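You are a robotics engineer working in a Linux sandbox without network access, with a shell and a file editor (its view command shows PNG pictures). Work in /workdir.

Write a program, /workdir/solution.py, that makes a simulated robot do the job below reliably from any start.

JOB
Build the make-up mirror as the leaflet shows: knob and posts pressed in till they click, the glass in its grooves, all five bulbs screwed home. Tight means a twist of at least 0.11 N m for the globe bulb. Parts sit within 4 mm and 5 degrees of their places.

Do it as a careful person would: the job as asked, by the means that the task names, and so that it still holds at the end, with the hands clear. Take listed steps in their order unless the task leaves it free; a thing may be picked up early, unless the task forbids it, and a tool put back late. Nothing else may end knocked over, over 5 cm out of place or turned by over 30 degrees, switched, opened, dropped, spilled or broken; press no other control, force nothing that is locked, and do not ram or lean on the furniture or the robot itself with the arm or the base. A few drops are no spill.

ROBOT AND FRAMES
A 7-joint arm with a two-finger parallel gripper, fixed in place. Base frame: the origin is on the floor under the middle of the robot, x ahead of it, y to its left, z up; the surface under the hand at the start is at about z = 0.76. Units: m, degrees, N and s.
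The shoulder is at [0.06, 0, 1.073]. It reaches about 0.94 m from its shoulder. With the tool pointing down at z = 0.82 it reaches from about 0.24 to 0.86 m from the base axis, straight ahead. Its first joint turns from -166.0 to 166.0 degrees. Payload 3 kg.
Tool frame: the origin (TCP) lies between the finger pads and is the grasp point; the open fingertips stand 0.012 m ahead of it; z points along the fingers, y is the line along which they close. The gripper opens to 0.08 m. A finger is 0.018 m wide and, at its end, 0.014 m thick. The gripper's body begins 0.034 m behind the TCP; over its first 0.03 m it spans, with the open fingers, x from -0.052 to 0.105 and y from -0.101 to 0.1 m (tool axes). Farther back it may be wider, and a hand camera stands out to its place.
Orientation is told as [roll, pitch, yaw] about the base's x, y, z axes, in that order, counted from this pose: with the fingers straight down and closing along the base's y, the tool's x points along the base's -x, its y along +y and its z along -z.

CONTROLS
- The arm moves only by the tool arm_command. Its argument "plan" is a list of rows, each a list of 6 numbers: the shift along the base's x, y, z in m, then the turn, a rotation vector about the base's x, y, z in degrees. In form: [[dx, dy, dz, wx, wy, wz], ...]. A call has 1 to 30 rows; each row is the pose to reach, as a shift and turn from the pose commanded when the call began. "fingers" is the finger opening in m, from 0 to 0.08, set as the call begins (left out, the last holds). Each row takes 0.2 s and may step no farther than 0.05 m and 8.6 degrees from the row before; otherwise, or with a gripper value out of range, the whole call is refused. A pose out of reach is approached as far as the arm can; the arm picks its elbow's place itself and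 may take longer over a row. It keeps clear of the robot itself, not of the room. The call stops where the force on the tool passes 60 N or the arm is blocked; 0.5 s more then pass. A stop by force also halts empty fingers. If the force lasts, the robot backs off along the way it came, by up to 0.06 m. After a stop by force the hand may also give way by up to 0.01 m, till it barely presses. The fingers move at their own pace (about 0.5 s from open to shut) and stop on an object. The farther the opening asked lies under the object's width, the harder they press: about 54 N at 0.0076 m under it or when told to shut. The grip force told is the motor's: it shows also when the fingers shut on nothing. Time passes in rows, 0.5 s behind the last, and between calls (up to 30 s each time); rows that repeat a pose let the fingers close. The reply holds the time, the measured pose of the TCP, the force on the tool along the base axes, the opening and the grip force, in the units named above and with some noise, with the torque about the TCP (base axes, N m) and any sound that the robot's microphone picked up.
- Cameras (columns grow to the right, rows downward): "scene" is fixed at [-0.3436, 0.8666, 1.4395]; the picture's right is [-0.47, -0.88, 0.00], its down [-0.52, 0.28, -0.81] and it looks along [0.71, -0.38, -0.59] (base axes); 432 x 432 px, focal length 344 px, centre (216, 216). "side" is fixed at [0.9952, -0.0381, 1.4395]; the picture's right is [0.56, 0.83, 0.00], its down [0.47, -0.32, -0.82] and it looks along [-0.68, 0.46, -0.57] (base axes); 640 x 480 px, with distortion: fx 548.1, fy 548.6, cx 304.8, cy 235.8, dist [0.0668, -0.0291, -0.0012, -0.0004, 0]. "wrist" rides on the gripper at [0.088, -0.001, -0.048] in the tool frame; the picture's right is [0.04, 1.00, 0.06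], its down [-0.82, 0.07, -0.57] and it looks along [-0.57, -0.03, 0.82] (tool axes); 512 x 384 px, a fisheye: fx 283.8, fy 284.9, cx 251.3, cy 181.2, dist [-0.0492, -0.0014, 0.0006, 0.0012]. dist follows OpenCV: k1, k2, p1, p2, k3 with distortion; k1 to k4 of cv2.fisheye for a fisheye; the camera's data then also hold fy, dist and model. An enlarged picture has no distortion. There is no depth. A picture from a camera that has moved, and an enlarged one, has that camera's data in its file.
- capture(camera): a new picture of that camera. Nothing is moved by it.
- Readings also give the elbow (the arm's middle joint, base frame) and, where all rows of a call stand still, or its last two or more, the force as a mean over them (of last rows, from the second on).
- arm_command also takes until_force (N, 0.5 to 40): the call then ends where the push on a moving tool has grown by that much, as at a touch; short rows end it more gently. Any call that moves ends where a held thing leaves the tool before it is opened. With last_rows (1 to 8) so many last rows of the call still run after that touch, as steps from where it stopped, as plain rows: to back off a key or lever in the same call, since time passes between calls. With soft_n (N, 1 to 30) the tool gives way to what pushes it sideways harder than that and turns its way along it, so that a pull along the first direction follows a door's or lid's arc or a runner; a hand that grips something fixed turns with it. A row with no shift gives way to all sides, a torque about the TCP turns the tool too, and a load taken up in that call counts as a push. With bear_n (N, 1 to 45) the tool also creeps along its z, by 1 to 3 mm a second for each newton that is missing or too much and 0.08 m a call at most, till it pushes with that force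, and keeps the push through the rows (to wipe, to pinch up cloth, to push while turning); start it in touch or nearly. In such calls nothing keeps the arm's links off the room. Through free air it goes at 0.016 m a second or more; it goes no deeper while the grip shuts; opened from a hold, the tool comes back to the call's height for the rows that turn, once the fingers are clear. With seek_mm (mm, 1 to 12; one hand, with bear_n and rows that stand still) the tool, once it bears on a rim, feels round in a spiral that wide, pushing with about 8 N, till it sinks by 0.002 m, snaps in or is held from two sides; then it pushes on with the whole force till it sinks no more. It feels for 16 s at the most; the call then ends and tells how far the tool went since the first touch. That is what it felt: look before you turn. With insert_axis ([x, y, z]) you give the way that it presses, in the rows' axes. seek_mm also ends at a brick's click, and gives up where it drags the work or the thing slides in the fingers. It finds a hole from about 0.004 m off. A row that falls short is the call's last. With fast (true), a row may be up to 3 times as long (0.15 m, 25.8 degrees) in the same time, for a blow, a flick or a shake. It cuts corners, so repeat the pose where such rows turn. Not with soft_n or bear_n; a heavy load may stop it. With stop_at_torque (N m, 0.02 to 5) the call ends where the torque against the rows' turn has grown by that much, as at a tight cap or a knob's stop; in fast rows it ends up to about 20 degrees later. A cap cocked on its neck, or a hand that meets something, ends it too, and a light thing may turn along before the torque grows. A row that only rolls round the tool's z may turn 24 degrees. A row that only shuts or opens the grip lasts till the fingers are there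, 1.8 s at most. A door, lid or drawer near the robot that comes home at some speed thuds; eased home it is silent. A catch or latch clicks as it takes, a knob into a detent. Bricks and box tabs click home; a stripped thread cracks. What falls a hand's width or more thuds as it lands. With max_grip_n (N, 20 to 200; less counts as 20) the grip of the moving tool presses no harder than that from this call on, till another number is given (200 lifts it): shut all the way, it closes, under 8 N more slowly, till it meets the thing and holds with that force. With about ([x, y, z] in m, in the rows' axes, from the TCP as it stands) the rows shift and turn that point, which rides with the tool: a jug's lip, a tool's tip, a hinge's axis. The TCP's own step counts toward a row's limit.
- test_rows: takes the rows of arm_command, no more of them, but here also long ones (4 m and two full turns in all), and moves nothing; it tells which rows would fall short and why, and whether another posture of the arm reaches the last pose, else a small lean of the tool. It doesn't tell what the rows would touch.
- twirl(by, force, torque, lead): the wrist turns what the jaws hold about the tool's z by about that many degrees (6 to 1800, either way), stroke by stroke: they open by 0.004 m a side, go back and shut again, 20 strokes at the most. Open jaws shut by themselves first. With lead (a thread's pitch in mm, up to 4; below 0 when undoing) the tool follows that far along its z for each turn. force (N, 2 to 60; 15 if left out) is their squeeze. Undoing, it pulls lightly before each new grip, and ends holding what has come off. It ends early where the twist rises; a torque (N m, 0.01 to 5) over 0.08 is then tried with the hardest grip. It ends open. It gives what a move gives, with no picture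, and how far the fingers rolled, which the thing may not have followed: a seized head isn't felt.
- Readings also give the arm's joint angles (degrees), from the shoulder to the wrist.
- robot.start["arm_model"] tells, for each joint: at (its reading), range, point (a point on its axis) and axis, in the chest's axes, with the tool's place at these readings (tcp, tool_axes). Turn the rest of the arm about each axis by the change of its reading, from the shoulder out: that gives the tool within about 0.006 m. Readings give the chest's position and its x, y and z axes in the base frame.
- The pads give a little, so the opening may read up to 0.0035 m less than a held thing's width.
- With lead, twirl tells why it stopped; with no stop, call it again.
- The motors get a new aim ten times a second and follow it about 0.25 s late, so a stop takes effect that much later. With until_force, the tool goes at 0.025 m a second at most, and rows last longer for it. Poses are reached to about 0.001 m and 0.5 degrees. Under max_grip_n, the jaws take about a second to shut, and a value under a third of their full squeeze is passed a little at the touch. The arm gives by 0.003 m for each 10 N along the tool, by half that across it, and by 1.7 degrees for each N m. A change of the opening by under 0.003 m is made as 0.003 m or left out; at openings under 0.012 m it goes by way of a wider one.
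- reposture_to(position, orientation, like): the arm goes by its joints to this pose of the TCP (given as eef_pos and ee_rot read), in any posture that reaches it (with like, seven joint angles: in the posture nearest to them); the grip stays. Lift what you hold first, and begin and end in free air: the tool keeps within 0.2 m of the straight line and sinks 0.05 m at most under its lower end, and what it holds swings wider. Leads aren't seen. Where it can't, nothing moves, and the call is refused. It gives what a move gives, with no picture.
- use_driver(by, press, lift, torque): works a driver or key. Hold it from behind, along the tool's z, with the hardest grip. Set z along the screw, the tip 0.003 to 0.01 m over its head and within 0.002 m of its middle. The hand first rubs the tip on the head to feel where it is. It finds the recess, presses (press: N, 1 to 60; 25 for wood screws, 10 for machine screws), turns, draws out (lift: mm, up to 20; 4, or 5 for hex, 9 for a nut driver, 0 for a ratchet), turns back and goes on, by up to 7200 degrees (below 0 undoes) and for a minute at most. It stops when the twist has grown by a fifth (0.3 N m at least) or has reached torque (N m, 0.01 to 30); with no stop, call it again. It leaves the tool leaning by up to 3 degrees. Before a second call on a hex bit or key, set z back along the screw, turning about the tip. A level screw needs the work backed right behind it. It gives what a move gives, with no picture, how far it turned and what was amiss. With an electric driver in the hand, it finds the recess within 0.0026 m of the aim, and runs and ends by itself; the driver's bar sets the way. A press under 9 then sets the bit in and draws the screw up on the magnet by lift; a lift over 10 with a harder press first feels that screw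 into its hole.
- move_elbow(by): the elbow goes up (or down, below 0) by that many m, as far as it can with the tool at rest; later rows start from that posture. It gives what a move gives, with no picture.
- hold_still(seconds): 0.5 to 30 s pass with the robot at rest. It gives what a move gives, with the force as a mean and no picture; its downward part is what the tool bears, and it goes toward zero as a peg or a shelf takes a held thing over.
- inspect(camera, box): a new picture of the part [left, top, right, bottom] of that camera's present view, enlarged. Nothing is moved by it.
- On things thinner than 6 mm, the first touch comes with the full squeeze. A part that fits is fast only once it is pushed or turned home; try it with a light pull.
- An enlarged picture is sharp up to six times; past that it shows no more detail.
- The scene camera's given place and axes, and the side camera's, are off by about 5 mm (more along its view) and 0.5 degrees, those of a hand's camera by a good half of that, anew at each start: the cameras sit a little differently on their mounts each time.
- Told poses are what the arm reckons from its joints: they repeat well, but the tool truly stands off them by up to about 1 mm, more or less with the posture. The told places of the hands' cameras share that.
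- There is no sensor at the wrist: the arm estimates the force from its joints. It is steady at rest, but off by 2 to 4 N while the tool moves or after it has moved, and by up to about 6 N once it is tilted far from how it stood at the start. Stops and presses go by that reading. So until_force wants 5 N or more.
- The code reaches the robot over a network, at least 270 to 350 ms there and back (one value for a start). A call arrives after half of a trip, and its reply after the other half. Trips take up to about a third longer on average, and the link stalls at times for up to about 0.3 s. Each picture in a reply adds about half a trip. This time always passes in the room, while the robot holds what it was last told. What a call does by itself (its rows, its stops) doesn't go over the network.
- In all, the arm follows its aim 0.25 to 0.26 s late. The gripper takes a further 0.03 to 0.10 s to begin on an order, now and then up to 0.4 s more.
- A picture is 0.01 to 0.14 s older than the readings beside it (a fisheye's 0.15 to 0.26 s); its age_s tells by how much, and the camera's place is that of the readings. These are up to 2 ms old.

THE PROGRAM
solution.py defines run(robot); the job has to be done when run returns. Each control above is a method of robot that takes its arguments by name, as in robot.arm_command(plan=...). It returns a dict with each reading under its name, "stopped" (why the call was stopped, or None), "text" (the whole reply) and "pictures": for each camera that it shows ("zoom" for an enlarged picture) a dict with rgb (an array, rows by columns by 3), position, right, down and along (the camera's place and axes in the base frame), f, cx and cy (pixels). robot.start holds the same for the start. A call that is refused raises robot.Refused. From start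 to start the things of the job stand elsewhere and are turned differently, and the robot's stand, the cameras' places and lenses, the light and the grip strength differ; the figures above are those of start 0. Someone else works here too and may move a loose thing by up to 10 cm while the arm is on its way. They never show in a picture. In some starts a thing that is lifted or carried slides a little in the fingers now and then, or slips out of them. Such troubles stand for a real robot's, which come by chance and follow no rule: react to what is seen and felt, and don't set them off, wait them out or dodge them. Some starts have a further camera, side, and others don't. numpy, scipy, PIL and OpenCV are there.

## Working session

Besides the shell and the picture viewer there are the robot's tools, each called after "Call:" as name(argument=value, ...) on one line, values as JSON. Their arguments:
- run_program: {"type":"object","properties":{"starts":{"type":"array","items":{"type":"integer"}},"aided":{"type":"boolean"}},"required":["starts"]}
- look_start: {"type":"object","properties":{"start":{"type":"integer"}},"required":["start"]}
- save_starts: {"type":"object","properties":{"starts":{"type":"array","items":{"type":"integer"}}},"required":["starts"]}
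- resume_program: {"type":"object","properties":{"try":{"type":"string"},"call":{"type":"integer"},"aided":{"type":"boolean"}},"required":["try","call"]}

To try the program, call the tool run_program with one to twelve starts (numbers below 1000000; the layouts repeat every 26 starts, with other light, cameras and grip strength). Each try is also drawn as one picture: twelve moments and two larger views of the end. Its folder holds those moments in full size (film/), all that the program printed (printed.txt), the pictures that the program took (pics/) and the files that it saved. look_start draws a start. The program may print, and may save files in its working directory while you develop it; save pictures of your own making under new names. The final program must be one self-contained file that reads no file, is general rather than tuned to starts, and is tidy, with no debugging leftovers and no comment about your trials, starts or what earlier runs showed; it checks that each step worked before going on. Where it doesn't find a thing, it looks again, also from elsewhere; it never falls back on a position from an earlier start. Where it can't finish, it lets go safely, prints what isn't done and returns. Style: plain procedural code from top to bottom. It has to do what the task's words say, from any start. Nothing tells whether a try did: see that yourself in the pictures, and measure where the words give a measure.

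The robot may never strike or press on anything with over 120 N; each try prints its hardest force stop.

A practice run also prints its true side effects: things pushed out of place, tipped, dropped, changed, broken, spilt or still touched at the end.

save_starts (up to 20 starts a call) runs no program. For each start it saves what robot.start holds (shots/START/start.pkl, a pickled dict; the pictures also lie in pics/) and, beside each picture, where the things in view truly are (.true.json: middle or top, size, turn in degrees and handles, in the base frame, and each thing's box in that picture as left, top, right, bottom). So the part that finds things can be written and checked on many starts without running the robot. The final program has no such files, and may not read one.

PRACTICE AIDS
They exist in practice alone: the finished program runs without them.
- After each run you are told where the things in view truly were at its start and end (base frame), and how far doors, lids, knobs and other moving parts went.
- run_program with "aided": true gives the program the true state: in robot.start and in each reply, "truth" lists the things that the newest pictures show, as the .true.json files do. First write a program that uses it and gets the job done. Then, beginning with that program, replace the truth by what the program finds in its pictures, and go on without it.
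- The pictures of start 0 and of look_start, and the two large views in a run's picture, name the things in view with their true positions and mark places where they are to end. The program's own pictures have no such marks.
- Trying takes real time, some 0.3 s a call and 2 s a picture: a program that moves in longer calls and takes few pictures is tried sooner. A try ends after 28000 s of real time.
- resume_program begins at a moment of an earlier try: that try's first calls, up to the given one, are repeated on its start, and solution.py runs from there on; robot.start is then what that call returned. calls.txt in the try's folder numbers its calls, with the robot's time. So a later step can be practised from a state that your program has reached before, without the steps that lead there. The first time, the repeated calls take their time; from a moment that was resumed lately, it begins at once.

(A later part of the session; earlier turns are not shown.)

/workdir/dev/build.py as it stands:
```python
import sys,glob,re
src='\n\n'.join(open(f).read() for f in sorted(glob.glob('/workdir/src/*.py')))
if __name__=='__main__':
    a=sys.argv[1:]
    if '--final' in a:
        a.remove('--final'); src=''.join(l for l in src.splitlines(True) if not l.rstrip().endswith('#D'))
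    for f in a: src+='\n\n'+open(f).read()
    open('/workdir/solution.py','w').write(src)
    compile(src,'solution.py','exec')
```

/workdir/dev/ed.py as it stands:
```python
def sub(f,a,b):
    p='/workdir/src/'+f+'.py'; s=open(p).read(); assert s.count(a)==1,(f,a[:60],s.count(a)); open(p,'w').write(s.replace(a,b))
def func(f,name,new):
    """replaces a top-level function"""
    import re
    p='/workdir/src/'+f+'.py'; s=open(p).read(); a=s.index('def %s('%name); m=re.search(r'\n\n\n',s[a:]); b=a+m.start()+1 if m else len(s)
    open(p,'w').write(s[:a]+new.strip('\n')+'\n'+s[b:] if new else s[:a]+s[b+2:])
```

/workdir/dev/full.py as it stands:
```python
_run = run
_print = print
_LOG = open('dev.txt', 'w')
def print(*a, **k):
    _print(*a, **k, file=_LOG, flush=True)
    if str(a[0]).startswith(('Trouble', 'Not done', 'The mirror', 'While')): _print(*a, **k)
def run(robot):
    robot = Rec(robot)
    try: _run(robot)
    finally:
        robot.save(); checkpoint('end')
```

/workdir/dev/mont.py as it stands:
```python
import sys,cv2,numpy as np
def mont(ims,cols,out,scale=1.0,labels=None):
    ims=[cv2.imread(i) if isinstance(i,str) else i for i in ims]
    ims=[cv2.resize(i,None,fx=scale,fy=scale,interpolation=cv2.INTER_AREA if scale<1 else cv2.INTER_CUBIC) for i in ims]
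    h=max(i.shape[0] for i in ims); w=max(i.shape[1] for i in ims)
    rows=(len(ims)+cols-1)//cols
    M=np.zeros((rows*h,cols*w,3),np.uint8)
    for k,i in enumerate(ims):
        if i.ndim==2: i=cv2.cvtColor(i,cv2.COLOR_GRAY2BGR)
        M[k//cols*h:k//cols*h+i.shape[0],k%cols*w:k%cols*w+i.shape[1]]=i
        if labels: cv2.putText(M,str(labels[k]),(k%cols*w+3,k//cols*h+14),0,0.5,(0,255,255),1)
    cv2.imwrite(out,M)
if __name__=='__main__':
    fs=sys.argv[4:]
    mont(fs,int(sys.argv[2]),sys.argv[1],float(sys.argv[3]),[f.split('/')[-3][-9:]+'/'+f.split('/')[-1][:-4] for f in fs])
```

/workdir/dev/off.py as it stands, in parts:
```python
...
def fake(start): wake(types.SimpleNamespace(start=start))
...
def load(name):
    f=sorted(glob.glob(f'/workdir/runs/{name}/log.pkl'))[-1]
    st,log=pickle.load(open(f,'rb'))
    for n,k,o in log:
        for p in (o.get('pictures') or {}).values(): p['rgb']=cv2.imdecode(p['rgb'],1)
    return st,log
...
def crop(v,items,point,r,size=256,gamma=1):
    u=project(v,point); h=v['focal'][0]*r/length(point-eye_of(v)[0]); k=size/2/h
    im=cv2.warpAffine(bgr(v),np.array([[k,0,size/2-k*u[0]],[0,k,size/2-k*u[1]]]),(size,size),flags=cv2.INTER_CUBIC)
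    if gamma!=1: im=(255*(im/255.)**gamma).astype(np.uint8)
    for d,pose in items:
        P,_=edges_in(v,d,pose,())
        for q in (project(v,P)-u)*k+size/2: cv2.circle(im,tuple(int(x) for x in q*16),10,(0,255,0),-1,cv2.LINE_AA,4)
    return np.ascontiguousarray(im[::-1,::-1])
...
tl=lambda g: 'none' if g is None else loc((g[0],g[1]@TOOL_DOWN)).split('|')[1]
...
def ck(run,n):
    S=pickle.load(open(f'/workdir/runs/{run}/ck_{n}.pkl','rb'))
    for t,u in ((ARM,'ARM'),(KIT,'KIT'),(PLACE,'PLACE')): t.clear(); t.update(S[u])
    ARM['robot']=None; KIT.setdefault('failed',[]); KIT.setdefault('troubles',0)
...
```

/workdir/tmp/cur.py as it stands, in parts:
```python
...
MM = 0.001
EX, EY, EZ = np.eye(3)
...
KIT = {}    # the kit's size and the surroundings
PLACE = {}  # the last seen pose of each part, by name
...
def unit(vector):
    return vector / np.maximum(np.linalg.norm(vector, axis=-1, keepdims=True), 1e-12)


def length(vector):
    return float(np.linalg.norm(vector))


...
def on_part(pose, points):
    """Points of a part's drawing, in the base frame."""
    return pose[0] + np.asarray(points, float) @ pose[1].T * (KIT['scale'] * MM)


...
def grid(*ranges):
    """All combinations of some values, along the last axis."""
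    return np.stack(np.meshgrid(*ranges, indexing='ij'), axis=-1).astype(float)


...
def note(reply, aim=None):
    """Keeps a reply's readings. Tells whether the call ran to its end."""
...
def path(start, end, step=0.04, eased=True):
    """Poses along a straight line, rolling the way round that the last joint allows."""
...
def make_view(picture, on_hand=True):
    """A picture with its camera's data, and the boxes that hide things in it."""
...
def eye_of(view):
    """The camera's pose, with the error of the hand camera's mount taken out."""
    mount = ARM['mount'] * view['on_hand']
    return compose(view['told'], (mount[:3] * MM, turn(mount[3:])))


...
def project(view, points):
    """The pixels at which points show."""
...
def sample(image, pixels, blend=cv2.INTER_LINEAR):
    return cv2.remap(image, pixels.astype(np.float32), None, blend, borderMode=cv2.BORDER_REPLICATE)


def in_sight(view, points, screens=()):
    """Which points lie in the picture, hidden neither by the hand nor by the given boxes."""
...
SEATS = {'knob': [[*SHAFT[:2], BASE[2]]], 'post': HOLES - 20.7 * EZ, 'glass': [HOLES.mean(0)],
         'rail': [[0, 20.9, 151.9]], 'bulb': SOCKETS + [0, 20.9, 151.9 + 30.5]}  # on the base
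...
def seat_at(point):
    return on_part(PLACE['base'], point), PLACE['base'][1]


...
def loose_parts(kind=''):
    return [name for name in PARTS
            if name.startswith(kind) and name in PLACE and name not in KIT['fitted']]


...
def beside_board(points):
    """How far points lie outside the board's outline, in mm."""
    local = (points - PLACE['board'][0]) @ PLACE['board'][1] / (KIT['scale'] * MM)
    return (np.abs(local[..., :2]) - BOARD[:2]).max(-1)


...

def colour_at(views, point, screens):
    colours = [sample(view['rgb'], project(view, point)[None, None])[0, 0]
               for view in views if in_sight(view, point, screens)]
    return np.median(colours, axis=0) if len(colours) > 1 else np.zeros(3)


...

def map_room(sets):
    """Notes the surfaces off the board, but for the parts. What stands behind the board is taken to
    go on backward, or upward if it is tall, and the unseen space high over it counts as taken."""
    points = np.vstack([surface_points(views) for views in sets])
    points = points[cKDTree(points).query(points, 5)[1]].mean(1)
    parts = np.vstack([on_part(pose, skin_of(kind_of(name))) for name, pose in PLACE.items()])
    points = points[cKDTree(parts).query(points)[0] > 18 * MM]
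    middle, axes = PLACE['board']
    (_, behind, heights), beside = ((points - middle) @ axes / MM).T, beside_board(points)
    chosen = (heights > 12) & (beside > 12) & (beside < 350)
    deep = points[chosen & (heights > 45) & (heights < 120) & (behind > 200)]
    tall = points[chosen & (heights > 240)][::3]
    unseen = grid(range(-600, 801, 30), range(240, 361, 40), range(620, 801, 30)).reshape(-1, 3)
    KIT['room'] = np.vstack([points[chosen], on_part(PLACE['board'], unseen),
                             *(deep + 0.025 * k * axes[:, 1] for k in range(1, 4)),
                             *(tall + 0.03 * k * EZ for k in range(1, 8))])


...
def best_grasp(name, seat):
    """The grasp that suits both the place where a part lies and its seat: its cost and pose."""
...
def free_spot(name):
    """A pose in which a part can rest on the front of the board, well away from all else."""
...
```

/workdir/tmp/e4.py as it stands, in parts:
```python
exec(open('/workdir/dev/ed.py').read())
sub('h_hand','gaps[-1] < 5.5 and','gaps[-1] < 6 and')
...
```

View /workdir/tmp/m4.jpg

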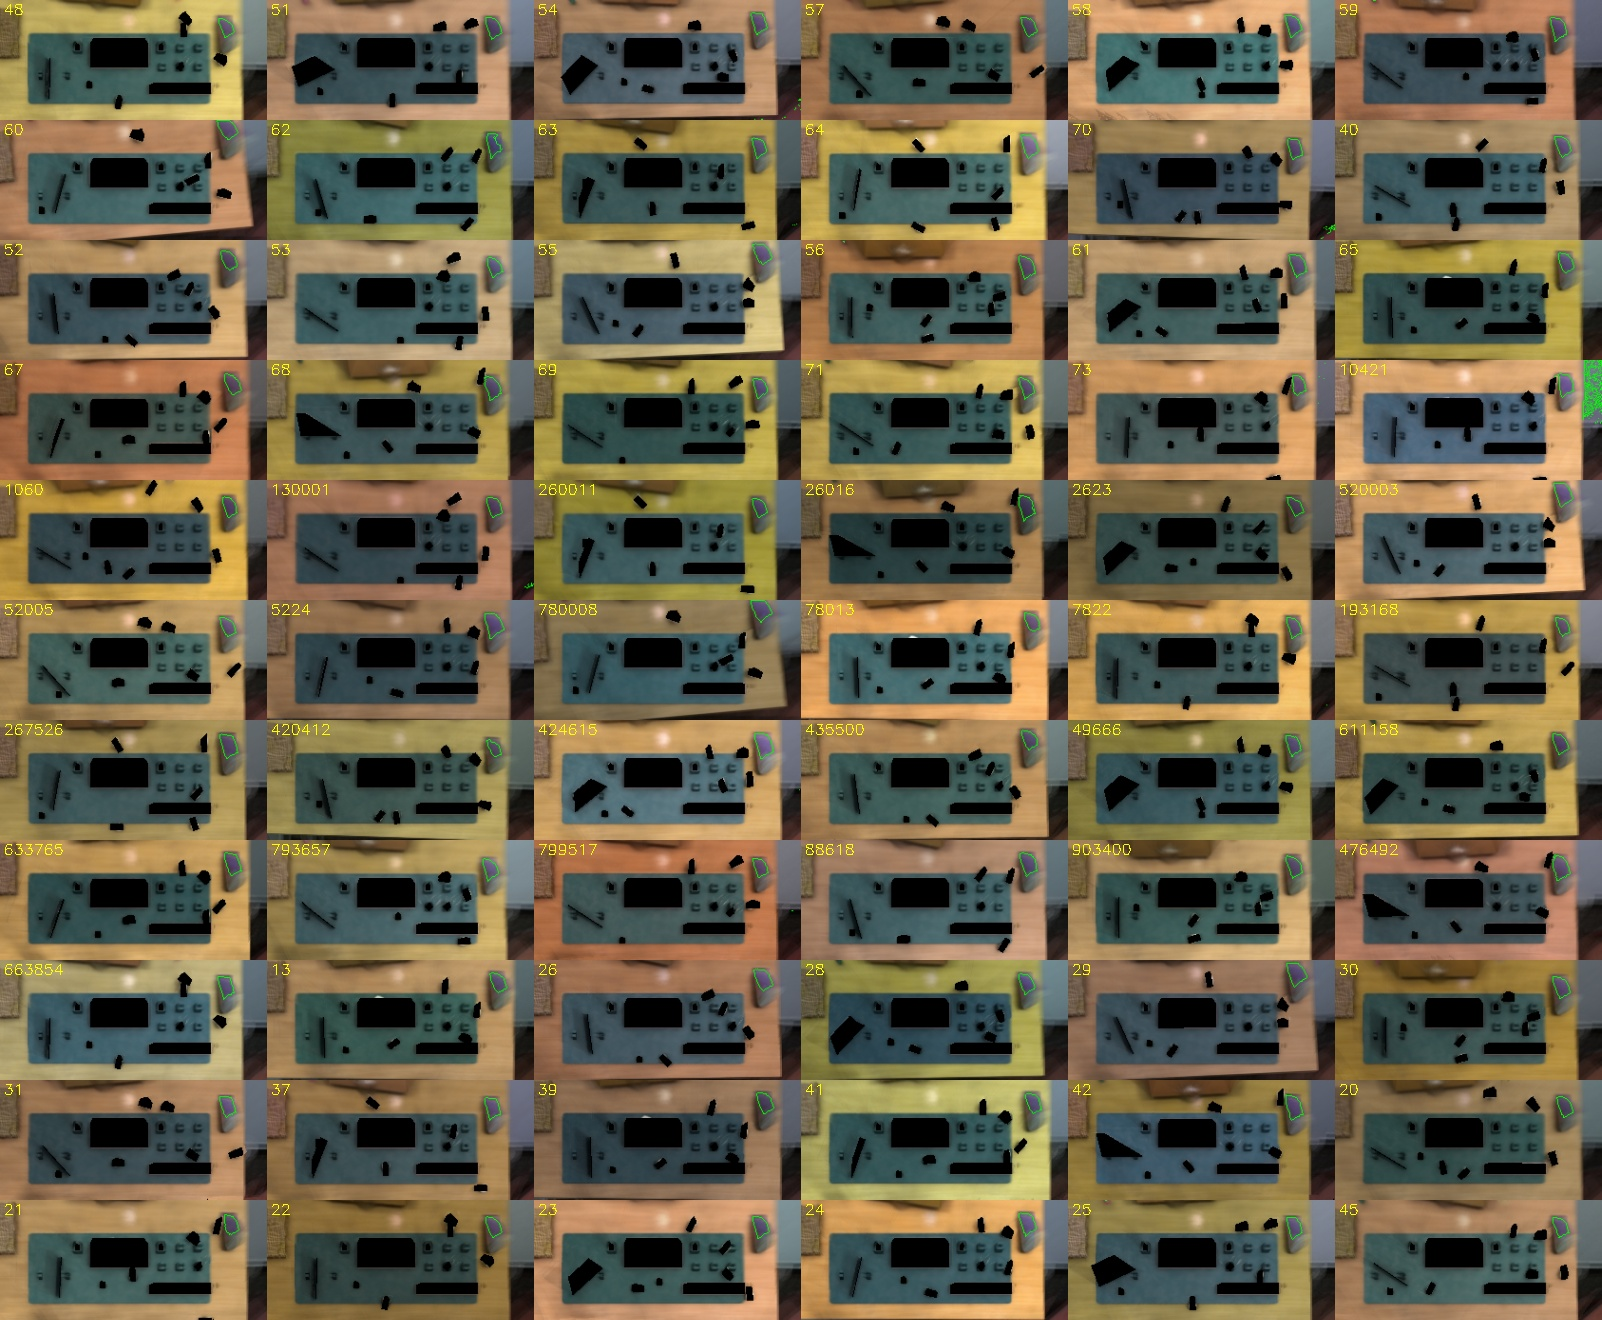

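```bash
cd /workdir && cat > tmp/e1.py <<'EOF'
exec(open('/workdir/dev/ed.py').read())
sub('g_find','''def colour_at(views, point, screens):''','''def tube_points(views):
    """Points on the purple tube beside the board, whose flat end is too plain to give a depth."""
    points = on_part(PLACE['board'], grid(range(-560, 561, 4), range(-280, 281, 4), [11])[:, :, 0])
    votes = 0
    for view in views:
        red, green, blue = np.moveaxis(sample(view['rgb'], project(view, points)), -1, 0)
        weight = in_sight(view, points) * unit(eye_of(view)[0] - points)[..., 2] ** 6
        votes += weight * np.where((blue > 1.12 * green) & (red > green), 1, -1)
    return points[ndimage.binary_opening(votes > 0) & (beside_board(points) > 4)]


def colour_at(views, point, screens):''')
sub('g_find','''    KIT['room'] = np.vstack([points[chosen], on_part(PLACE['board'], unseen),
''','''    KIT['room'] = np.vstack([points[chosen], on_part(PLACE['board'], unseen),
                             tube_points([views[0] for views in sets]),
''')
EOF
python tmp/e1.py; cat > tmp/t4.py <<'EOF'
exec(open('/workdir/dev/off.py').read())
import os
ims=[];L=[]
for d in (sorted(glob.glob('runs/04[2-9]_start*'))+sorted(glob.glob('runs/03[45]_start*'))):
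    run=d[5:]
    if not os.path.exists(d+'/dev.txt') or not os.path.exists(d+'/log.pkl'): continue
    txt=open(d+'/dev.txt').read(); m=re.search(r'== survey: call (\d+)',txt); r=re.search(r'== rail fast: call (\d+)',txt)
    if not m or not r: continue
    n=int(m.group(1)); st,log=pickle.load(open(d+'/log.pkl','rb')); fake(st); V=[]
    for nm,k,o in log[:n]:
        if 'eef_pos' in o: note(o)
        if nm=='capture' and k['camera']=='wrist':
            p=o['pictures']['wrist']; v=make_view(dict(p,rgb=cv2.imdecode(p['rgb'],1))); V.append(v)
    ck(run,n); V=V[-17:]; T=tube_points(V[0:12:3]); ck(run,int(r.group(1)))
    if len(T)<150 or len(T)>900: print(run,'points',len(T))
    for name in loose_parts('bulb'):
        gap=np.linalg.norm(T-PLACE[name][0],axis=1).min()*1000
        if gap<45:
            seat=seat_at(SEATS['bulb'][2]); R=KIT['room']; a=best_grasp(name,seat); KIT['room']=np.vstack([R,T]); b=best_grasp(name,seat); c=best_grasp(name,free_spot(name))[0] if b[1] is None else 0; KIT['room']=R
            print(run,int(run[9:])%26,name,'gap %.0f'%gap,'met',txt.count('fingers met'),'%.1f'%a[0],tl(a[1]),'-> %.1f'%b[0],tl(b[1]),'%.1f'%c)
            v=min(V[12:],key=lambda v:length(eye_of(v)[0]-PLACE[name][0])); E=np.c_[(T-PLACE['board'][0])@PLACE['board'][1]/KIT['scale']/MM,np.tile(EX,(len(T),1))]
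            ims.append(crop(v,[(lambda eye:E,PLACE['board'])],PLACE[name][0],.07,200)); L.append(run[9:])
mont(ims,7,'tmp/m4.jpg',1,L)
EOF
python tmp/t4.py
```

```text
042_start48 points 117
043_start68 16 bulb 4 gap 20 met 2 4.8  -19.5 4.4 77.3) -> 9.3  -9.5 -3.0 107.3) 0.0
043_start73 21 bulb 3 gap 26 met 1 5.5  -8.8 4.7 61.7) -> 18.1  -3.4 -13.7 30.8) 0.0
044_start10421 21 bulb 4 gap 30 met 0 5.7  -10.0 -0.4 92.1) -> 18.8  -0.8 -14.1 41.3) 0.0
044_start26016 16 bulb 4 gap 22 met 2 5.2  -19.5 4.4 77.4) -> 12.2  -4.6 8.9 117.4) 0.0
044_start2623 points 107
047_start420412 points 87
049_start476492 16 bulb 4 gap 21 met 2 5.4  -19.1 5.9 72.8) -> 26.5  1.9 -31.4 -159.9) 0.0
034_start42 16 bulb 3 gap 23 met 2 5.5  -19.9 1.5 85.6) -> 11.5  -22.0 -3.2 123.8) 0.0
035_start21 21 bulb 3 gap 32 met 1 5.7  -9.2 3.9 66.9) -> 14.5  -8.0 -6.0 36.9) 0.0
```

View /workdir/tmp/m4.jpg

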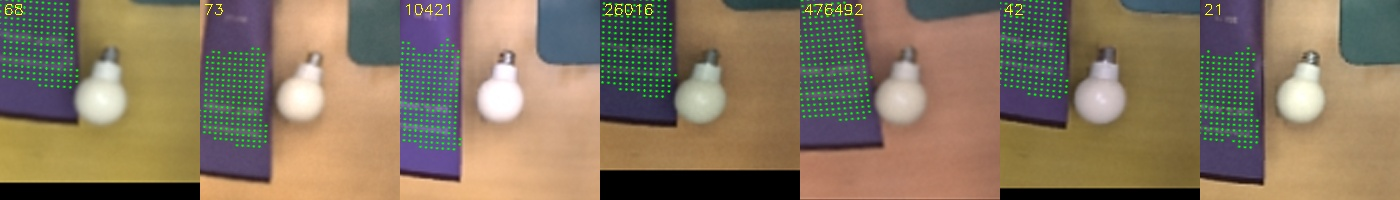

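```bash
cd /workdir && cat > tmp/e1.py <<'EOF'
exec(open('/workdir/dev/ed.py').read())
sub('g_find','''                             tube_points([views[0] for views in sets]),
''','')
sub('g_find','''    map_room(sets)
    missed,''','''    map_room(sets)
    KIT['room'] = np.vstack([KIT['room'], tube_points(views)])
    missed,''')
EOF
python tmp/e1.py; sed -i 's/T=tube_points(V\[0:12:3\])/T=tube_points(V[0:12:3]+V[12:])/' tmp/t4.py; python tmp/t4.py
```

```text
043_start68 16 bulb 4 gap 18 met 2 4.8  -19.5 4.4 77.3) -> 31.9  -16.9 -1.4 139.1) 0.0
043_start73 21 bulb 3 gap 22 met 1 5.5  -8.8 4.7 61.7) -> 22.3  1.7 -22.2 -150.1) 0.0
044_start10421 21 bulb 4 gap 28 met 0 5.7  -10.0 -0.4 92.1) -> 18.8  -0.8 -14.1 41.3) 0.0
044_start26016 16 bulb 4 gap 18 met 2 5.2  -19.5 4.4 77.4) -> 32.5  -0.3 -28.5 22.6) 0.0
049_start476492 16 bulb 4 gap 18 met 2 5.4  -19.1 5.9 72.8) -> 28.4  1.9 -31.4 -159.9) 0.0
034_start42 16 bulb 3 gap 23 met 2 5.5  -19.9 1.5 85.6) -> 20.6  -7.1 7.0 135.6) 0.0
035_start21 21 bulb 3 gap 28 met 1 5.7  -9.2 3.9 66.9) -> 17.7  -2.1 -14.0 36.1) 0.0
```

View /workdir/tmp/m4.jpg

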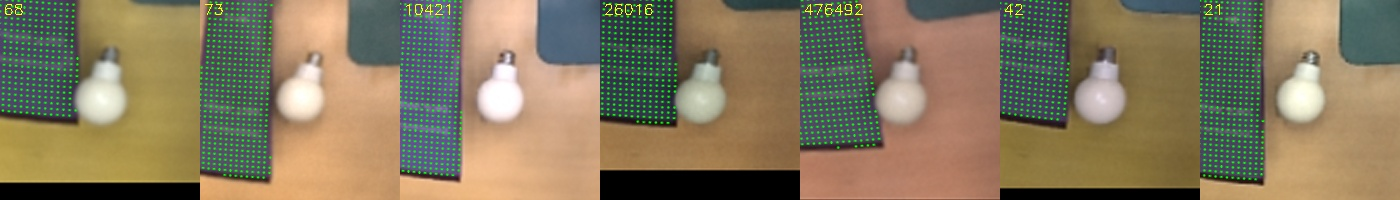

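```bash
cd /workdir && cat > tmp/e1.py <<'EOF'
exec(open('/workdir/dev/ed.py').read())
sub('g_find','''    KIT['room'] = np.vstack([KIT['room'], tube_points(views)])
''','''    if KIT['troubles'] < 2:  # where nothing else helps, the fingers may brush the tube
        KIT['room'] = np.vstack([KIT['room'], tube_points(views)])
''')
EOF
python tmp/e1.py; python dev/build.py dev/rec.py dev/full.py
python -c "
import random; random.seed(11)
print([l+26*random.randrange(1000,38000) for l in (16,21,22,16,21,22,16,21)])"
```

```text
[796838, 979831, 819438, 795902, 891327, 349592, 340642, 898269]
```

Call:
run_program(starts=[796838,979831,819438,795902,891327,349592,340642,898269])

```text
start 796838: the program ran to its end; ended at 1249 s after 557 calls; force stops 0; side effects: none; picture: runs/050_start796838/film.png
truly, at the start (base frame, m): mirror base middle [0.237, 0.574, 0.778], turned -49.0 degrees; mirror glass middle [-0.013, 0.729, 0.819], turned -49.0 degrees; bulb rail middle [0.298, 0.28, 0.776], turned -49.0 degrees; dimmer knob middle [-0.004, 0.591, 0.766], turned -31.0 degrees; grooved post middle [0.145, 0.732, 0.837], turned 131.0 degrees; grooved post middle [0.379, 0.46, 0.837], turned 131.0 degrees; globe bulb middle [0.425, 0.237, 0.776], turned -96.0 degrees; globe bulb middle [0.14, 0.481, 0.771], turned -98.0 degrees; globe bulb middle [0.32, 0.403, 0.788], turned -49.0 degrees; globe bulb middle [0.615, 0.37, 0.766], turned 168.0 degrees; globe bulb middle [0.404, 0.562, 0.766], turned 174.0 degrees; make-up mirror leaflet middle [0.432, 0.728, 1.044], turned -46.0 degrees; teal work board middle [0.2, 0.542, 0.766], turned -49.0 degrees; face wash tube cap middle [0.551, 0.246, 0.785], turned 129.0 degrees; upper vanity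 chest drawer middle [0.435, 0.731, 0.857], slid to 0.0 (shut 0.0, open 0.15); remover pad middle [0.245, 0.627, 0.758], its own corners [[0.26, 0.648, 0.758], [0.224, 0.642, 0.758], [0.229, 0.606, 0.758], [0.266, 0.612, 0.758]], 100% lying open
truly, at the end (base frame, m): mirror base middle [0.236, 0.576, 0.778], turned -50.0 degrees; mirror glass middle [0.333, 0.349, 0.773], turned -50.0 degrees; bulb rail middle [0.275, 0.254, 0.776], turned -28.0 degrees; dimmer knob middle [0.212, 0.556, 0.796], turned -1.0 degrees; grooved post middle [0.312, 0.519, 0.845], turned 131.0 degrees; grooved post middle [0.193, 0.66, 0.845], turned 130.0 degrees; globe bulb middle [0.425, 0.237, 0.776], turned -99.0 degrees; globe bulb middle [0.14, 0.481, 0.771], turned -98.0 degrees; globe bulb middle [0.532, 0.426, 0.766], turned -118.0 degrees; globe bulb middle [0.615, 0.37, 0.766], turned 168.0 degrees; globe bulb middle [0.035, 0.588, 0.771], turned -157.0 degrees; make-up mirror leaflet middle [0.432, 0.728, 1.044], turned -46.0 degrees; upper vanity chest drawer middle [0.435, 0.731, 0.857], slid to 0.0 (shut 0.0, open 0.15); teal work board middle [0.2, 0.542, 0.766], turned -49.0 degrees; face wash tube cap middle [0.551, 0.246, 0.785], turned 129.0 degrees; swing mirror middle [0.517, 0.809, 1.091], turned to 0.0 degrees (shut -15.0, open 18.0)
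truly, parts that move: upper vanity chest drawer slides from 0 (shut) to 150 (open) mm: 0 at the start, 0 to 0 on the way, 0 at the end; swing mirror turns from -15 (shut) to 18 (open) degrees: 0 at the start, 0 to 0 on the way, 0 at the end; lower vanity chest drawer slides from 0 (shut) to 150 (open) mm: 0 at the start, 0 to 0 on the way, 0 at the end
Trouble: the glass did not go all the way down
Trouble: the glass did not go all the way down
Trouble: the arm did not get there (stopped in row 11: the held thing left the tool; the commanded pose is now the measured one)
Trouble: not to be seen: glass
Trouble: no glass is to be seen
Trouble: no glass is to be seen
Trouble: no glass is to be seen
Trouble: no glass is to be seen
Not done: glass, rail, bulb 1, bulb 2, bulb 3, bulb 4, bulb 5

start 979831: the program ran to its end; ended at 2008 s after 687 calls; force stops 0; side effects: none; picture: runs/050_start979831/film.png
truly, at the start (base frame, m): mirror base middle [0.247, 0.663, 0.791], turned -43.0 degrees; mirror glass middle [0.007, 0.761, 0.83], turned 45.0 degrees; bulb rail middle [0.336, 0.39, 0.789], turned -43.0 degrees; dimmer knob middle [0.114, 0.619, 0.78], turned -55.0 degrees; grooved post middle [0.142, 0.802, 0.848], turned 137.0 degrees; grooved post middle [0.393, 0.57, 0.848], turned 138.0 degrees; globe bulb middle [0.453, 0.408, 0.801], turned -43.0 degrees; globe bulb middle [0.327, 0.225, 0.779], turned 37.0 degrees; globe bulb middle [0.232, 0.565, 0.785], turned 54.0 degrees; globe bulb middle [0.624, 0.468, 0.779], turned 107.0 degrees; globe bulb middle [0.514, 0.505, 0.789], turned 47.0 degrees; face wash tube cap middle [0.607, 0.383, 0.796], turned 135.0 degrees; face wash tube middle [0.662, 0.437, 0.781], turned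 135.0 degrees; teal work board middle [0.215, 0.628, 0.78], turned -43.0 degrees
truly, at the end (base frame, m): mirror base middle [0.244, 0.661, 0.791], turned -50.0 degrees; mirror glass middle [0.26, 0.675, 0.858], turned 130.0 degrees; bulb rail middle [0.26, 0.674, 0.937], turned -49.0 degrees; dimmer knob middle [0.221, 0.642, 0.808], turned -31.0 degrees; grooved post middle [0.202, 0.742, 0.855], turned 131.0 degrees; grooved post middle [0.316, 0.607, 0.855], turned 130.0 degrees; globe bulb middle [0.187, 0.759, 0.969], turned -157.0 degrees; globe bulb middle [0.26, 0.674, 0.969], turned -81.0 degrees; globe bulb middle [0.223, 0.717, 0.969], turned 40.0 degrees; globe bulb middle [0.332, 0.59, 0.969], turned -10.0 degrees; globe bulb middle [0.296, 0.632, 0.969], turned 121.0 degrees
truly, parts that move: upper vanity chest drawer slides from 0 (shut) to 150 (open) mm: 0 at the start, 0 to 0 on the way, 0 at the end; lower vanity chest drawer slides from 0 (shut) to 150 (open) mm: 0 at the start, 0 to 0 on the way, 0 at the end; swing mirror turns from -15 (shut) to 18 (open) degrees: 0 at the start, 0 to 0 on the way, 0 at the end
Trouble: the bulb is not where it was
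The mirror is built.

start 819438: the program ran to its end; ended at 2247 s after 763 calls; force stops 0; side effects: none; picture: runs/050_start819438/film.png
truly, at the start (base frame, m): mirror base middle [0.36, 0.662, 0.777], turned -51.0 degrees; mirror glass middle [0.094, 0.832, 0.818], turned 37.0 degrees; bulb rail middle [0.41, 0.367, 0.775], turned -51.0 degrees; dimmer knob middle [0.18, 0.682, 0.766], turned -34.0 degrees; grooved post middle [0.273, 0.822, 0.836], turned 129.0 degrees; grooved post middle [0.497, 0.544, 0.836], turned 129.0 degrees; globe bulb middle [0.617, 0.312, 0.765], turned 173.0 degrees; globe bulb middle [0.485, 0.429, 0.788], turned -51.0 degrees; globe bulb middle [0.2, 0.536, 0.769], turned -157.0 degrees; globe bulb middle [0.653, 0.539, 0.765], turned 148.0 degrees; globe bulb middle [0.616, 0.515, 0.767], turned -143.0 degrees; face wash tube cap middle [0.666, 0.326, 0.783], turned 127.0 degrees; face wash tube middle [0.731, 0.375, 0.767], turned 127.0 degrees
truly, at the end (base frame, m): mirror base middle [0.336, 0.646, 0.777], turned -54.0 degrees; mirror glass middle [0.353, 0.659, 0.847], turned -54.0 degrees; bulb rail middle [0.353, 0.658, 0.929], turned -54.0 degrees; dimmer knob middle [0.311, 0.628, 0.795], turned -7.0 degrees; grooved post middle [0.407, 0.584, 0.844], turned -55.0 degrees; grooved post middle [0.3, 0.733, 0.844], turned 126.0 degrees; globe bulb middle [0.353, 0.658, 0.962], turned 170.0 degrees; globe bulb middle [0.286, 0.752, 0.962], turned -85.0 degrees; globe bulb middle [0.319, 0.705, 0.962], turned 117.0 degrees; globe bulb middle [0.421, 0.564, 0.962], turned -10.0 degrees; globe bulb middle [0.387, 0.611, 0.962], turned 61.0 degrees; face wash tube cap middle [0.667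, 0.327, 0.783], turned 126.0 degrees
truly, parts that move: upper vanity chest drawer slides from 0 (shut) to 150 (open) mm: 0 at the start, 0 to 0 on the way, 0 at the end; swing mirror turns from -15 (shut) to 18 (open) degrees: 0 at the start, 0 to 0 on the way, 0 at the end; lower vanity chest drawer slides from 0 (shut) to 150 (open) mm: 0 at the start, 0 to 0 on the way, 0 at the end
Trouble: the post did not go all the way down
Trouble: the post did not go all the way down
Trouble: the post did not go all the way down
The mirror is built.

start 795902: the program ran to its end; ended at 1996 s after 649 calls; force stops 0; side effects: none; picture: runs/050_start795902/film.png
truly, at the start (base frame, m): mirror base middle [0.237, 0.574, 0.778], turned -49.0 degrees; mirror glass middle [-0.027, 0.721, 0.819], turned 131.0 degrees; bulb rail middle [0.298, 0.28, 0.776], turned -49.0 degrees; dimmer knob middle [-0.004, 0.591, 0.766], turned -31.0 degrees; grooved post middle [0.145, 0.732, 0.837], turned 131.0 degrees; grooved post middle [0.379, 0.46, 0.837], turned 131.0 degrees; globe bulb middle [0.425, 0.237, 0.776], turned -95.0 degrees; globe bulb middle [0.14, 0.481, 0.771], turned -98.0 degrees; globe bulb middle [0.32, 0.403, 0.788], turned -49.0 degrees; globe bulb middle [0.618, 0.371, 0.766], turned 161.0 degrees; globe bulb middle [0.406, 0.561, 0.766], turned -174.0 degrees; face wash tube cap middle [0.551, 0.246, 0.785], turned 129.0 degrees; teal work board middle [0.2, 0.542, 0.766], turned -49.0 degrees; make-up mirror leaflet middle [0.432, 0.728, 1.044], turned -46.0 degrees; face wash tube middle [0.618, 0.3, 0.769], turned 129.0 degrees; upper vanity chest drawer middle [0.435, 0.731, 0.857], slid to 0.0 (shut 0.0, open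 0.15)
truly, at the end (base frame, m): mirror base middle [0.239, 0.575, 0.778], turned -49.0 degrees; mirror glass middle [0.254, 0.59, 0.848], turned 131.0 degrees; bulb rail middle [0.255, 0.589, 0.931], turned -49.0 degrees; dimmer knob middle [0.215, 0.555, 0.796], turned -1.0 degrees; grooved post middle [0.315, 0.52, 0.845], turned 131.0 degrees; grooved post middle [0.195, 0.659, 0.845], turned 131.0 degrees; globe bulb middle [0.293, 0.545, 0.964], turned -143.0 degrees; globe bulb middle [0.255, 0.589, 0.964], turned 177.0 degrees; globe bulb middle [0.178, 0.677, 0.964], turned 148.0 degrees; globe bulb middle [0.331, 0.501, 0.964], turned -141.0 degrees; globe bulb middle [0.216, 0.633, 0.964], turned 45.0 degrees; make-up mirror leaflet middle [0.432, 0.728, 1.044], turned -46.0 degrees; face wash tube cap middle [0.551, 0.246, 0.785], turned 129.0 degrees
truly, parts that move: upper vanity chest drawer slides from 0 (shut) to 150 (open) mm: 0 at the start, 0 to 0 on the way, 0 at the end; swing mirror turns from -15 (shut) to 18 (open) degrees: 0 at the start, 0 to 0 on the way, 0 at the end; lower vanity chest drawer slides from 0 (shut) to 150 (open) mm: 0 at the start, 0 to 0 on the way, 0 at the end
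The mirror is built.

start 891327: the program ran to its end; ended at 2092 s after 668 calls; force stops 0; side effects: none; picture: runs/050_start891327/film.png
truly, at the start (base frame, m): mirror base middle [0.247, 0.663, 0.791], turned -43.0 degrees; mirror glass middle [0.008, 0.761, 0.83], turned 45.0 degrees; bulb rail middle [0.336, 0.39, 0.789], turned -43.0 degrees; dimmer knob middle [0.114, 0.619, 0.78], turned -55.0 degrees; grooved post middle [0.142, 0.802, 0.848], turned 137.0 degrees; grooved post middle [0.394, 0.57, 0.848], turned 137.0 degrees; globe bulb middle [0.453, 0.408, 0.801], turned -43.0 degrees; globe bulb middle [0.322, 0.223, 0.779], turned 37.0 degrees; globe bulb middle [0.232, 0.564, 0.785], turned 54.0 degrees; globe bulb middle [0.623, 0.473, 0.779], turned 105.0 degrees; globe bulb middle [0.514, 0.505, 0.789], turned 46.0 degrees; teal work board middle [0.215, 0.628, 0.78], turned -43.0 degrees; remover pad middle [0.256, 0.724, 0.772], its own corners [[0.257, 0.75, 0.772], [0.23, 0.725, 0.772], [0.255, 0.698, 0.772], [0.283, 0.723, 0.772]], 100% lying open
truly, at the end (base frame, m): mirror base middle [0.25, 0.662, 0.791], turned -42.0 degrees; mirror glass middle [0.264, 0.677, 0.858], turned 138.0 degrees; bulb rail middle [0.264, 0.676, 0.937], turned 138.0 degrees; dimmer knob middle [0.23, 0.64, 0.808], turned -12.0 degrees; grooved post middle [0.199, 0.736, 0.855], turned 138.0 degrees; grooved post middle [0.329, 0.618, 0.855], turned -43.0 degrees; globe bulb middle [0.181, 0.751, 0.969], turned -76.0 degrees; globe bulb middle [0.264, 0.676, 0.969], turned -86.0 degrees; globe bulb middle [0.222, 0.714, 0.969], turned 47.0 degrees; globe bulb middle [0.346, 0.602, 0.969], turned -47.0 degrees;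 globe bulb middle [0.305, 0.639, 0.969], turned 33.0 degrees; teal work board middle [0.215, 0.628, 0.78], turned -43.0 degrees
truly, parts that move: upper vanity chest drawer slides from 0 (shut) to 150 (open) mm: 0 at the start, 0 to 0 on the way, 0 at the end; lower vanity chest drawer slides from 0 (shut) to 150 (open) mm: 0 at the start, 0 to 0 on the way, 0 at the end; swing mirror turns from -15 (shut) to 18 (open) degrees: 0 at the start, 0 to 0 on the way, 0 at the end
Trouble: the knob is not where it was
The mirror is built.

start 349592: the program ran to its end; ended at 2027 s after 675 calls; force stops 0; side effects: none; picture: runs/050_start349592/film.png
truly, at the start (base frame, m): mirror base middle [0.36, 0.662, 0.777], turned -51.0 degrees; mirror glass middle [0.094, 0.832, 0.818], turned 37.0 degrees; bulb rail middle [0.41, 0.367, 0.775], turned -51.0 degrees; dimmer knob middle [0.18, 0.682, 0.766], turned -34.0 degrees; grooved post middle [0.273, 0.822, 0.836], turned 129.0 degrees; grooved post middle [0.497, 0.544, 0.836], turned 129.0 degrees; globe bulb middle [0.613, 0.309, 0.765], turned 164.0 degrees; globe bulb middle [0.485, 0.429, 0.788], turned -51.0 degrees; globe bulb middle [0.198, 0.536, 0.769], turned -165.0 degrees; globe bulb middle [0.649, 0.54, 0.765], turned 92.0 degrees; globe bulb middle [0.617, 0.515, 0.767], turned -151.0 degrees; teal work board middle [0.321, 0.631, 0.765], turned -51.0 degrees
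truly, at the end (base frame, m): mirror base middle [0.33, 0.64, 0.777], turned -54.0 degrees; mirror glass middle [0.348, 0.652, 0.847], turned -54.0 degrees; bulb rail middle [0.348, 0.652, 0.929], turned -54.0 degrees; dimmer knob middle [0.305, 0.622, 0.795], turned -7.0 degrees; grooved post middle [0.401, 0.578, 0.844], turned -54.0 degrees; grooved post middle [0.294, 0.726, 0.844], turned 126.0 degrees; globe bulb middle [0.348, 0.652, 0.962], turned 166.0 degrees; globe bulb middle [0.28, 0.745, 0.962], turned -85.0 degrees; globe bulb middle [0.314, 0.699, 0.962], turned 110.0 degrees; globe bulb middle [0.416, 0.558, 0.962], turned -20.0 degrees; globe bulb middle [0.382, 0.605, 0.962], turned 121.0 degrees
truly, parts that move: upper vanity chest drawer slides from 0 (shut) to 150 (open) mm: 0 at the start, 0 to 0 on the way, 0 at the end; swing mirror turns from -15 (shut) to 18 (open) degrees: 0 at the start, 0 to 0 on the way, 0 at the end; lower vanity chest drawer slides from 0 (shut) to 150 (open) mm: 0 at the start, 0 to 0 on the way, 0 at the end
The mirror is built.

start 340642: the program ran to its end; ended at 1950 s after 657 calls; force stops 0; side effects: none; picture: runs/050_start340642/film.png
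truly, at the start (base frame, m): mirror base middle [0.237, 0.574, 0.778], turned -49.0 degrees; mirror glass middle [-0.027, 0.721, 0.819], turned 131.0 degrees; bulb rail middle [0.298, 0.28, 0.776], turned -49.0 degrees; dimmer knob middle [-0.004, 0.591, 0.766], turned -31.0 degrees; grooved post middle [0.145, 0.732, 0.837], turned 131.0 degrees; grooved post middle [0.379, 0.46, 0.837], turned 131.0 degrees; globe bulb middle [0.425, 0.237, 0.776], turned -95.0 degrees; globe bulb middle [0.14, 0.481, 0.771], turned -98.0 degrees; globe bulb middle [0.32, 0.403, 0.788], turned -49.0 degrees; globe bulb middle [0.622, 0.37, 0.766], turned -157.0 degrees; globe bulb middle [0.403, 0.561, 0.766], turned -178.0 degrees; face wash tube cap middle [0.551, 0.246, 0.785], turned 129.0 degrees; make-up mirror leaflet middle [0.432, 0.728, 1.044], turned -46.0 degrees; face wash tube middle [0.618, 0.3, 0.769], turned 129.0 degrees; teal work board middle [0.2, 0.542, 0.766], turned -49.0 degrees; upper vanity chest drawer middle [0.435, 0.731, 0.857], slid to 0.0 (shut 0.0, open 0.15)
truly, at the end (base frame, m): mirror base middle [0.237, 0.583, 0.778], turned -85.0 degrees; mirror glass middle [0.259, 0.585, 0.848], turned 95.0 degrees; bulb rail middle [0.258, 0.585, 0.931], turned 96.0 degrees; dimmer knob middle [0.207, 0.58, 0.796], turned -37.0 degrees; grooved post middle [0.267, 0.493, 0.845], turned 95.0 degrees; grooved post middle [0.25, 0.676, 0.845], turned 96.0 degrees; globe bulb middle [0.264, 0.527, 0.964], turned -149.0 degrees; globe bulb middle [0.258, 0.585, 0.964], turned -157.0 degrees; globe bulb middle [0.247, 0.7, 0.964], turned 121.0 degrees; globe bulb middle [0.27, 0.469, 0.964], turned -94.0 degrees; globe bulb middle [0.253, 0.643,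 0.964], turned 57.0 degrees; make-up mirror leaflet middle [0.44, 0.734, 1.044], turned -46.0 degrees; face wash tube cap middle [0.551, 0.246, 0.785], turned 129.0 degrees; face wash tube middle [0.618, 0.3, 0.769], turned 129.0 degrees; upper vanity chest drawer middle [0.435, 0.731, 0.857], slid to 0.0 (shut 0.0, open 0.15); teal work board middle [0.2, 0.542, 0.766], turned -49.0 degrees
truly, parts that move: upper vanity chest drawer slides from 0 (shut) to 150 (open) mm: 0 at the start, 0 to 0 on the way, 0 at the end; swing mirror turns from -15 (shut) to 18 (open) degrees: 0 at the start, 0 to 0 on the way, 0 at the end; lower vanity chest drawer slides from 0 (shut) to 150 (open) mm: 0 at the start, 0 to 0 on the way, 0 at the end
The mirror is built.

start 898269: the program ran to its end; ended at 1946 s after 619 calls; force stops 0; side effects: none; picture: runs/050_start898269/film.png
truly, at the start (base frame, m): mirror base middle [0.247, 0.663, 0.791], turned -43.0 degrees; mirror glass middle [0.007, 0.761, 0.83], turned 45.0 degrees; bulb rail middle [0.336, 0.39, 0.789], turned -43.0 degrees; dimmer knob middle [0.114, 0.619, 0.78], turned -55.0 degrees; grooved post middle [0.142, 0.802, 0.848], turned 137.0 degrees; grooved post middle [0.394, 0.57, 0.848], turned 137.0 degrees; globe bulb middle [0.453, 0.408, 0.801], turned -43.0 degrees; globe bulb middle [0.337, 0.23, 0.779], turned 32.0 degrees; globe bulb middle [0.232, 0.564, 0.785], turned 54.0 degrees; globe bulb middle [0.624, 0.475, 0.779], turned 108.0 degrees; globe bulb middle [0.514, 0.505, 0.789], turned 45.0 degrees; face wash tube cap middle [0.607, 0.382, 0.796], turned 135.0 degrees; face wash tube middle [0.662, 0.436, 0.781], turned 135.0 degrees
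truly, at the end (base frame, m): mirror base middle [0.246, 0.662, 0.791], turned -43.0 degrees; mirror glass middle [0.26, 0.678, 0.858], turned -43.0 degrees; bulb rail middle [0.26, 0.676, 0.937], turned 137.0 degrees; dimmer knob middle [0.226, 0.64, 0.808], turned -25.0 degrees; grooved post middle [0.325, 0.617, 0.855], turned 137.0 degrees; grooved post middle [0.196, 0.737, 0.855], turned 137.0 degrees; globe bulb middle [0.179, 0.752, 0.969], turned -164.0 degrees; globe bulb middle [0.26, 0.676, 0.969], turned -101.0 degrees; globe bulb middle [0.219, 0.714, 0.969], turned 42.0 degrees; globe bulb middle [0.342, 0.601, 0.969], turned -49.0 degrees; globe bulb middle [0.301, 0.639, 0.969], turned 35.0 degrees; face wash tube cap middle [0.61, 0.381, 0.793], turned 135.0 degrees
truly, parts that move: upper vanity chest drawer slides from 0 (shut) to 150 (open) mm: 0 at the start, 0 to 0 on the way, 0 at the end; lower vanity chest drawer slides from 0 (shut) to 150 (open) mm: 0 at the start, 0 to 0 on the way, 0 at the end; swing mirror turns from -15 (shut) to 18 (open) degrees: 0 at the start, 0 to 0 on the way, 0 at the end
The mirror is built.
```

```bash
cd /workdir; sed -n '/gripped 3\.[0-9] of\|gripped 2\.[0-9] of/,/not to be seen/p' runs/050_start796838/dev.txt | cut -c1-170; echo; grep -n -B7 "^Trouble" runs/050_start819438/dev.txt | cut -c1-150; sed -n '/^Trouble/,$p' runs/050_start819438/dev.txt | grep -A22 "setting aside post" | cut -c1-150
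```

```text
   gripped 3.8 of 3.9 off [ 0.03 -0.44 -0.12] [ 0.3 -0.9 -0.8]
== glass held: call 237, t 559, real 1514
   seat: post 1 (-0.1 -0.1 -0.0 | 0.2 -0.2 0.8) 0.87
   seat: post 2 (-0.5 -0.1 -0.1 | 0.2 0.1 0.2) 0.74
   in hand glass (1.8 -1.0 -0.1 | -1.1 0.2 -0.1) 0.75 
   lowered glass (0.7 0.7 21.4 | 0.1 0.0 -0.3) [ 2.3 -1.5 -3.3] 
   on the rim at 21.9
   lowered glass (-2.7 0.4 19.2 | 0.2 1.0 -0.5) [ 2.3 -1.9  1.9] 
Trouble: the glass did not go all the way down
== TROUBLE: call 261, t 611, real 1623
== glass held: call 269, t 634, real 1660
   seat: post 1 (-2.6 -0.8 -0.0 | 0.0 -0.1 0.2) 0.87
   seat: post 2 (-2.7 0.1 -0.1 | 0.1 0.1 0.2) 0.77
   in hand glass (1.3 1.2 -0.2 | 0.4 -0.5 0.1) 0.73 
   lowered glass (-0.4 0.0 19.7 | -0.2 0.2 0.1) [ 2.4 -2.   0.6] 
   on the rim at 20.2
   lowered glass (3.1 1.4 18.9 | 0.1 0.4 -0.2) [0.3 0.7 1.1] 
Trouble: the glass did not go all the way down
== TROUBLE: call 290, t 679, real 1748
Trouble: the arm did not get there (stopped in row 11: the held thing left the tool; the commanded pose is now the measured one)
== TROUBLE: call 299, t 705, real 1788
   mirror (2.0 0.8 0.0 | -0.0 -0.0 -0.4) 0.57
g0.32 r0.62 /0.51 b0.79 b0.78 b0.71 b0.69 b0.60 /0.35 Trouble: not to be seen: glass

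35-   locate post 1 (-173.7 64.4 0.2 | 0.2 0.5 0.4) change (-0.7 0.1 -0.2 | -0.0 0.1 0.1) 0.76 
36-   gripped 23.0 of 23.3 off [-0.02 -0.21  0.07] [ 0.6 -0.5 -0.7]
37-== post 1 held: call 192, t 446, real 1233
38-   seat: base (0.3 -0.2 -0.0 | 0.0 0.0 -0.1) 0.84
39-   in hand post 1 (-7.4 -1.1 0.6 | -0.3 3.6 -0.1) 0.69 
40-   on the rim at 20.8
41-   lowered post 1 (-0.7 2.3 20.1 | -0.2 -0.0 0.1) [ 0.  -0.3  0.2] 
42:Trouble: the post did not go all the way down
43-== TROUBLE: call 206, t 485, real 1303
44-== post 1 held: call 208, t 490, real 1310
45-   seat: base (0.5 0.2 0.2 | -0.0 0.0 0.1) 0.88
46-   in hand post 1 (0.6 -0.1 -0.0 | -0.1 -0.0 0.0) 0.70 
47-   on the rim at 20.5
48-   lowered post 1 (0.3 2.7 20.2 | -0.0 0.1 -0.0) [-0.3 -0.1 -0.1] 
49:Trouble: the post did not go all the way down
--
51-   mirror (-0.0 1.1 0.0 | -0.0 0.0 0.0) 0.64
52-g0.73 /0.31 r0.63 /0.50 b0.80 b0.79 b0.74 b0.66 b0.66 /0.39 == survey: call 264, t 590, real 1599
53-== post 1 held: call 264, t 590, real 1599
54-   seat: base (0.5 -0.8 -0.1 | -0.0 0.0 -0.2) 0.70
55-   in hand post 1 (0.3 0.2 0.0 | 0.0 0.1 0.0) 0.73 
56-   on the rim at 20.6
57-   lowered post 1 (0.8 2.6 20.2 | -0.1 0.2 0.4) [-0.1 -0.3 -0.4] 
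58:Trouble: the post did not go all the way down
   setting aside post 1 (-175.2 63.4 0.2 | 0.2 0.5 0.6) to (-147.4 -111.7 0.0 | -0.0 -0.0 0.6)
   in hand post 1 (-0.8 -0.1 0.8 | -0.0 0.2 -0.0) 0.71 
   lowered post 1 (0.2 0.0 1.3 | -0.1 0.0 -0.2) [-0.4 -1.1 -0.3] 
   locate post 1 (-141.1 -111.6 0.4 | 0.1 -0.3 0.3) change (6.1 -0.0 -0.9 | 0.2 -0.3 -0.0) 0.83 
== post 1 aside: call 291, t 678, real 1729
   grasp post 1 1.2 (-141.8 -111.8 141.4 | 0.1 -0.3 -89.7)
   locate post 1 (-137.4 -112.0 -0.2 | -0.2 -0.3 0.6) change (3.7 -0.4 -0.7 | -0.3 -0.0 0.2) 0.86 
   grasp post 1 1.2 (-138.2 -111.4 140.8 | -0.2 -0.3 -89.4)
   locate post 1 (-137.3 -111.9 -0.2 | -0.1 -0.3 0.6) change (0.1 0.1 0.0 | 0.1 0.0 0.0) 0.65 
   gripped 19.4 of 19.4 off [ 0.02 -0.17 -0.12] [-0.7  0.1 -0.5]
== post 1 held: call 314, t 752, real 1806
   seat: base (0.4 0.4 0.0 | 0.0 0.0 0.3) 0.94
   in hand post 1 (-0.0 0.6 -0.2 | 0.1 0.2 -0.1) 0.93 
   lowered post 1 (-0.3 -0.2 0.4 | 0.1 0.0 0.0) [-0.9 -0.7 -0.1] 
   pressed [-0.6  0.1 -1.2] [-2.3 -2.  32.8] snap
   offset post 1 (-0.2 0.2 -0.2 | 0.2 0.0 -0.1) 0.75 
== post 1 fast: call 343, t 801, real 1895
   grasp glass 3.9 (-291.4 -58.3 108.2 | 20.0 -0.5 -91.3)
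   locate glass (-291.1 -67.6 -0.8 | -0.0 -0.0 88.7) change (-0.4 -0.5 -0.0 | 0.0 -0.0 0.1) 0.91 
   grasp glass 3.8 (-290.9 -58.6 108.2 | 20.0 -0.4 -91.3)
   locate glass (-291.1 -67.7 -0.9 | -0.0 -0.0 88.7) change (-0.0 -0.0 -0.1 | 0.0 -0.0 0.0) 0.85 
   gripped 3.8 of 3.9 off [-0.58  0.18 -0.2 ] [-1.1 -0.9  0.1]
== glass held: call 362, t 852, real 1949
```

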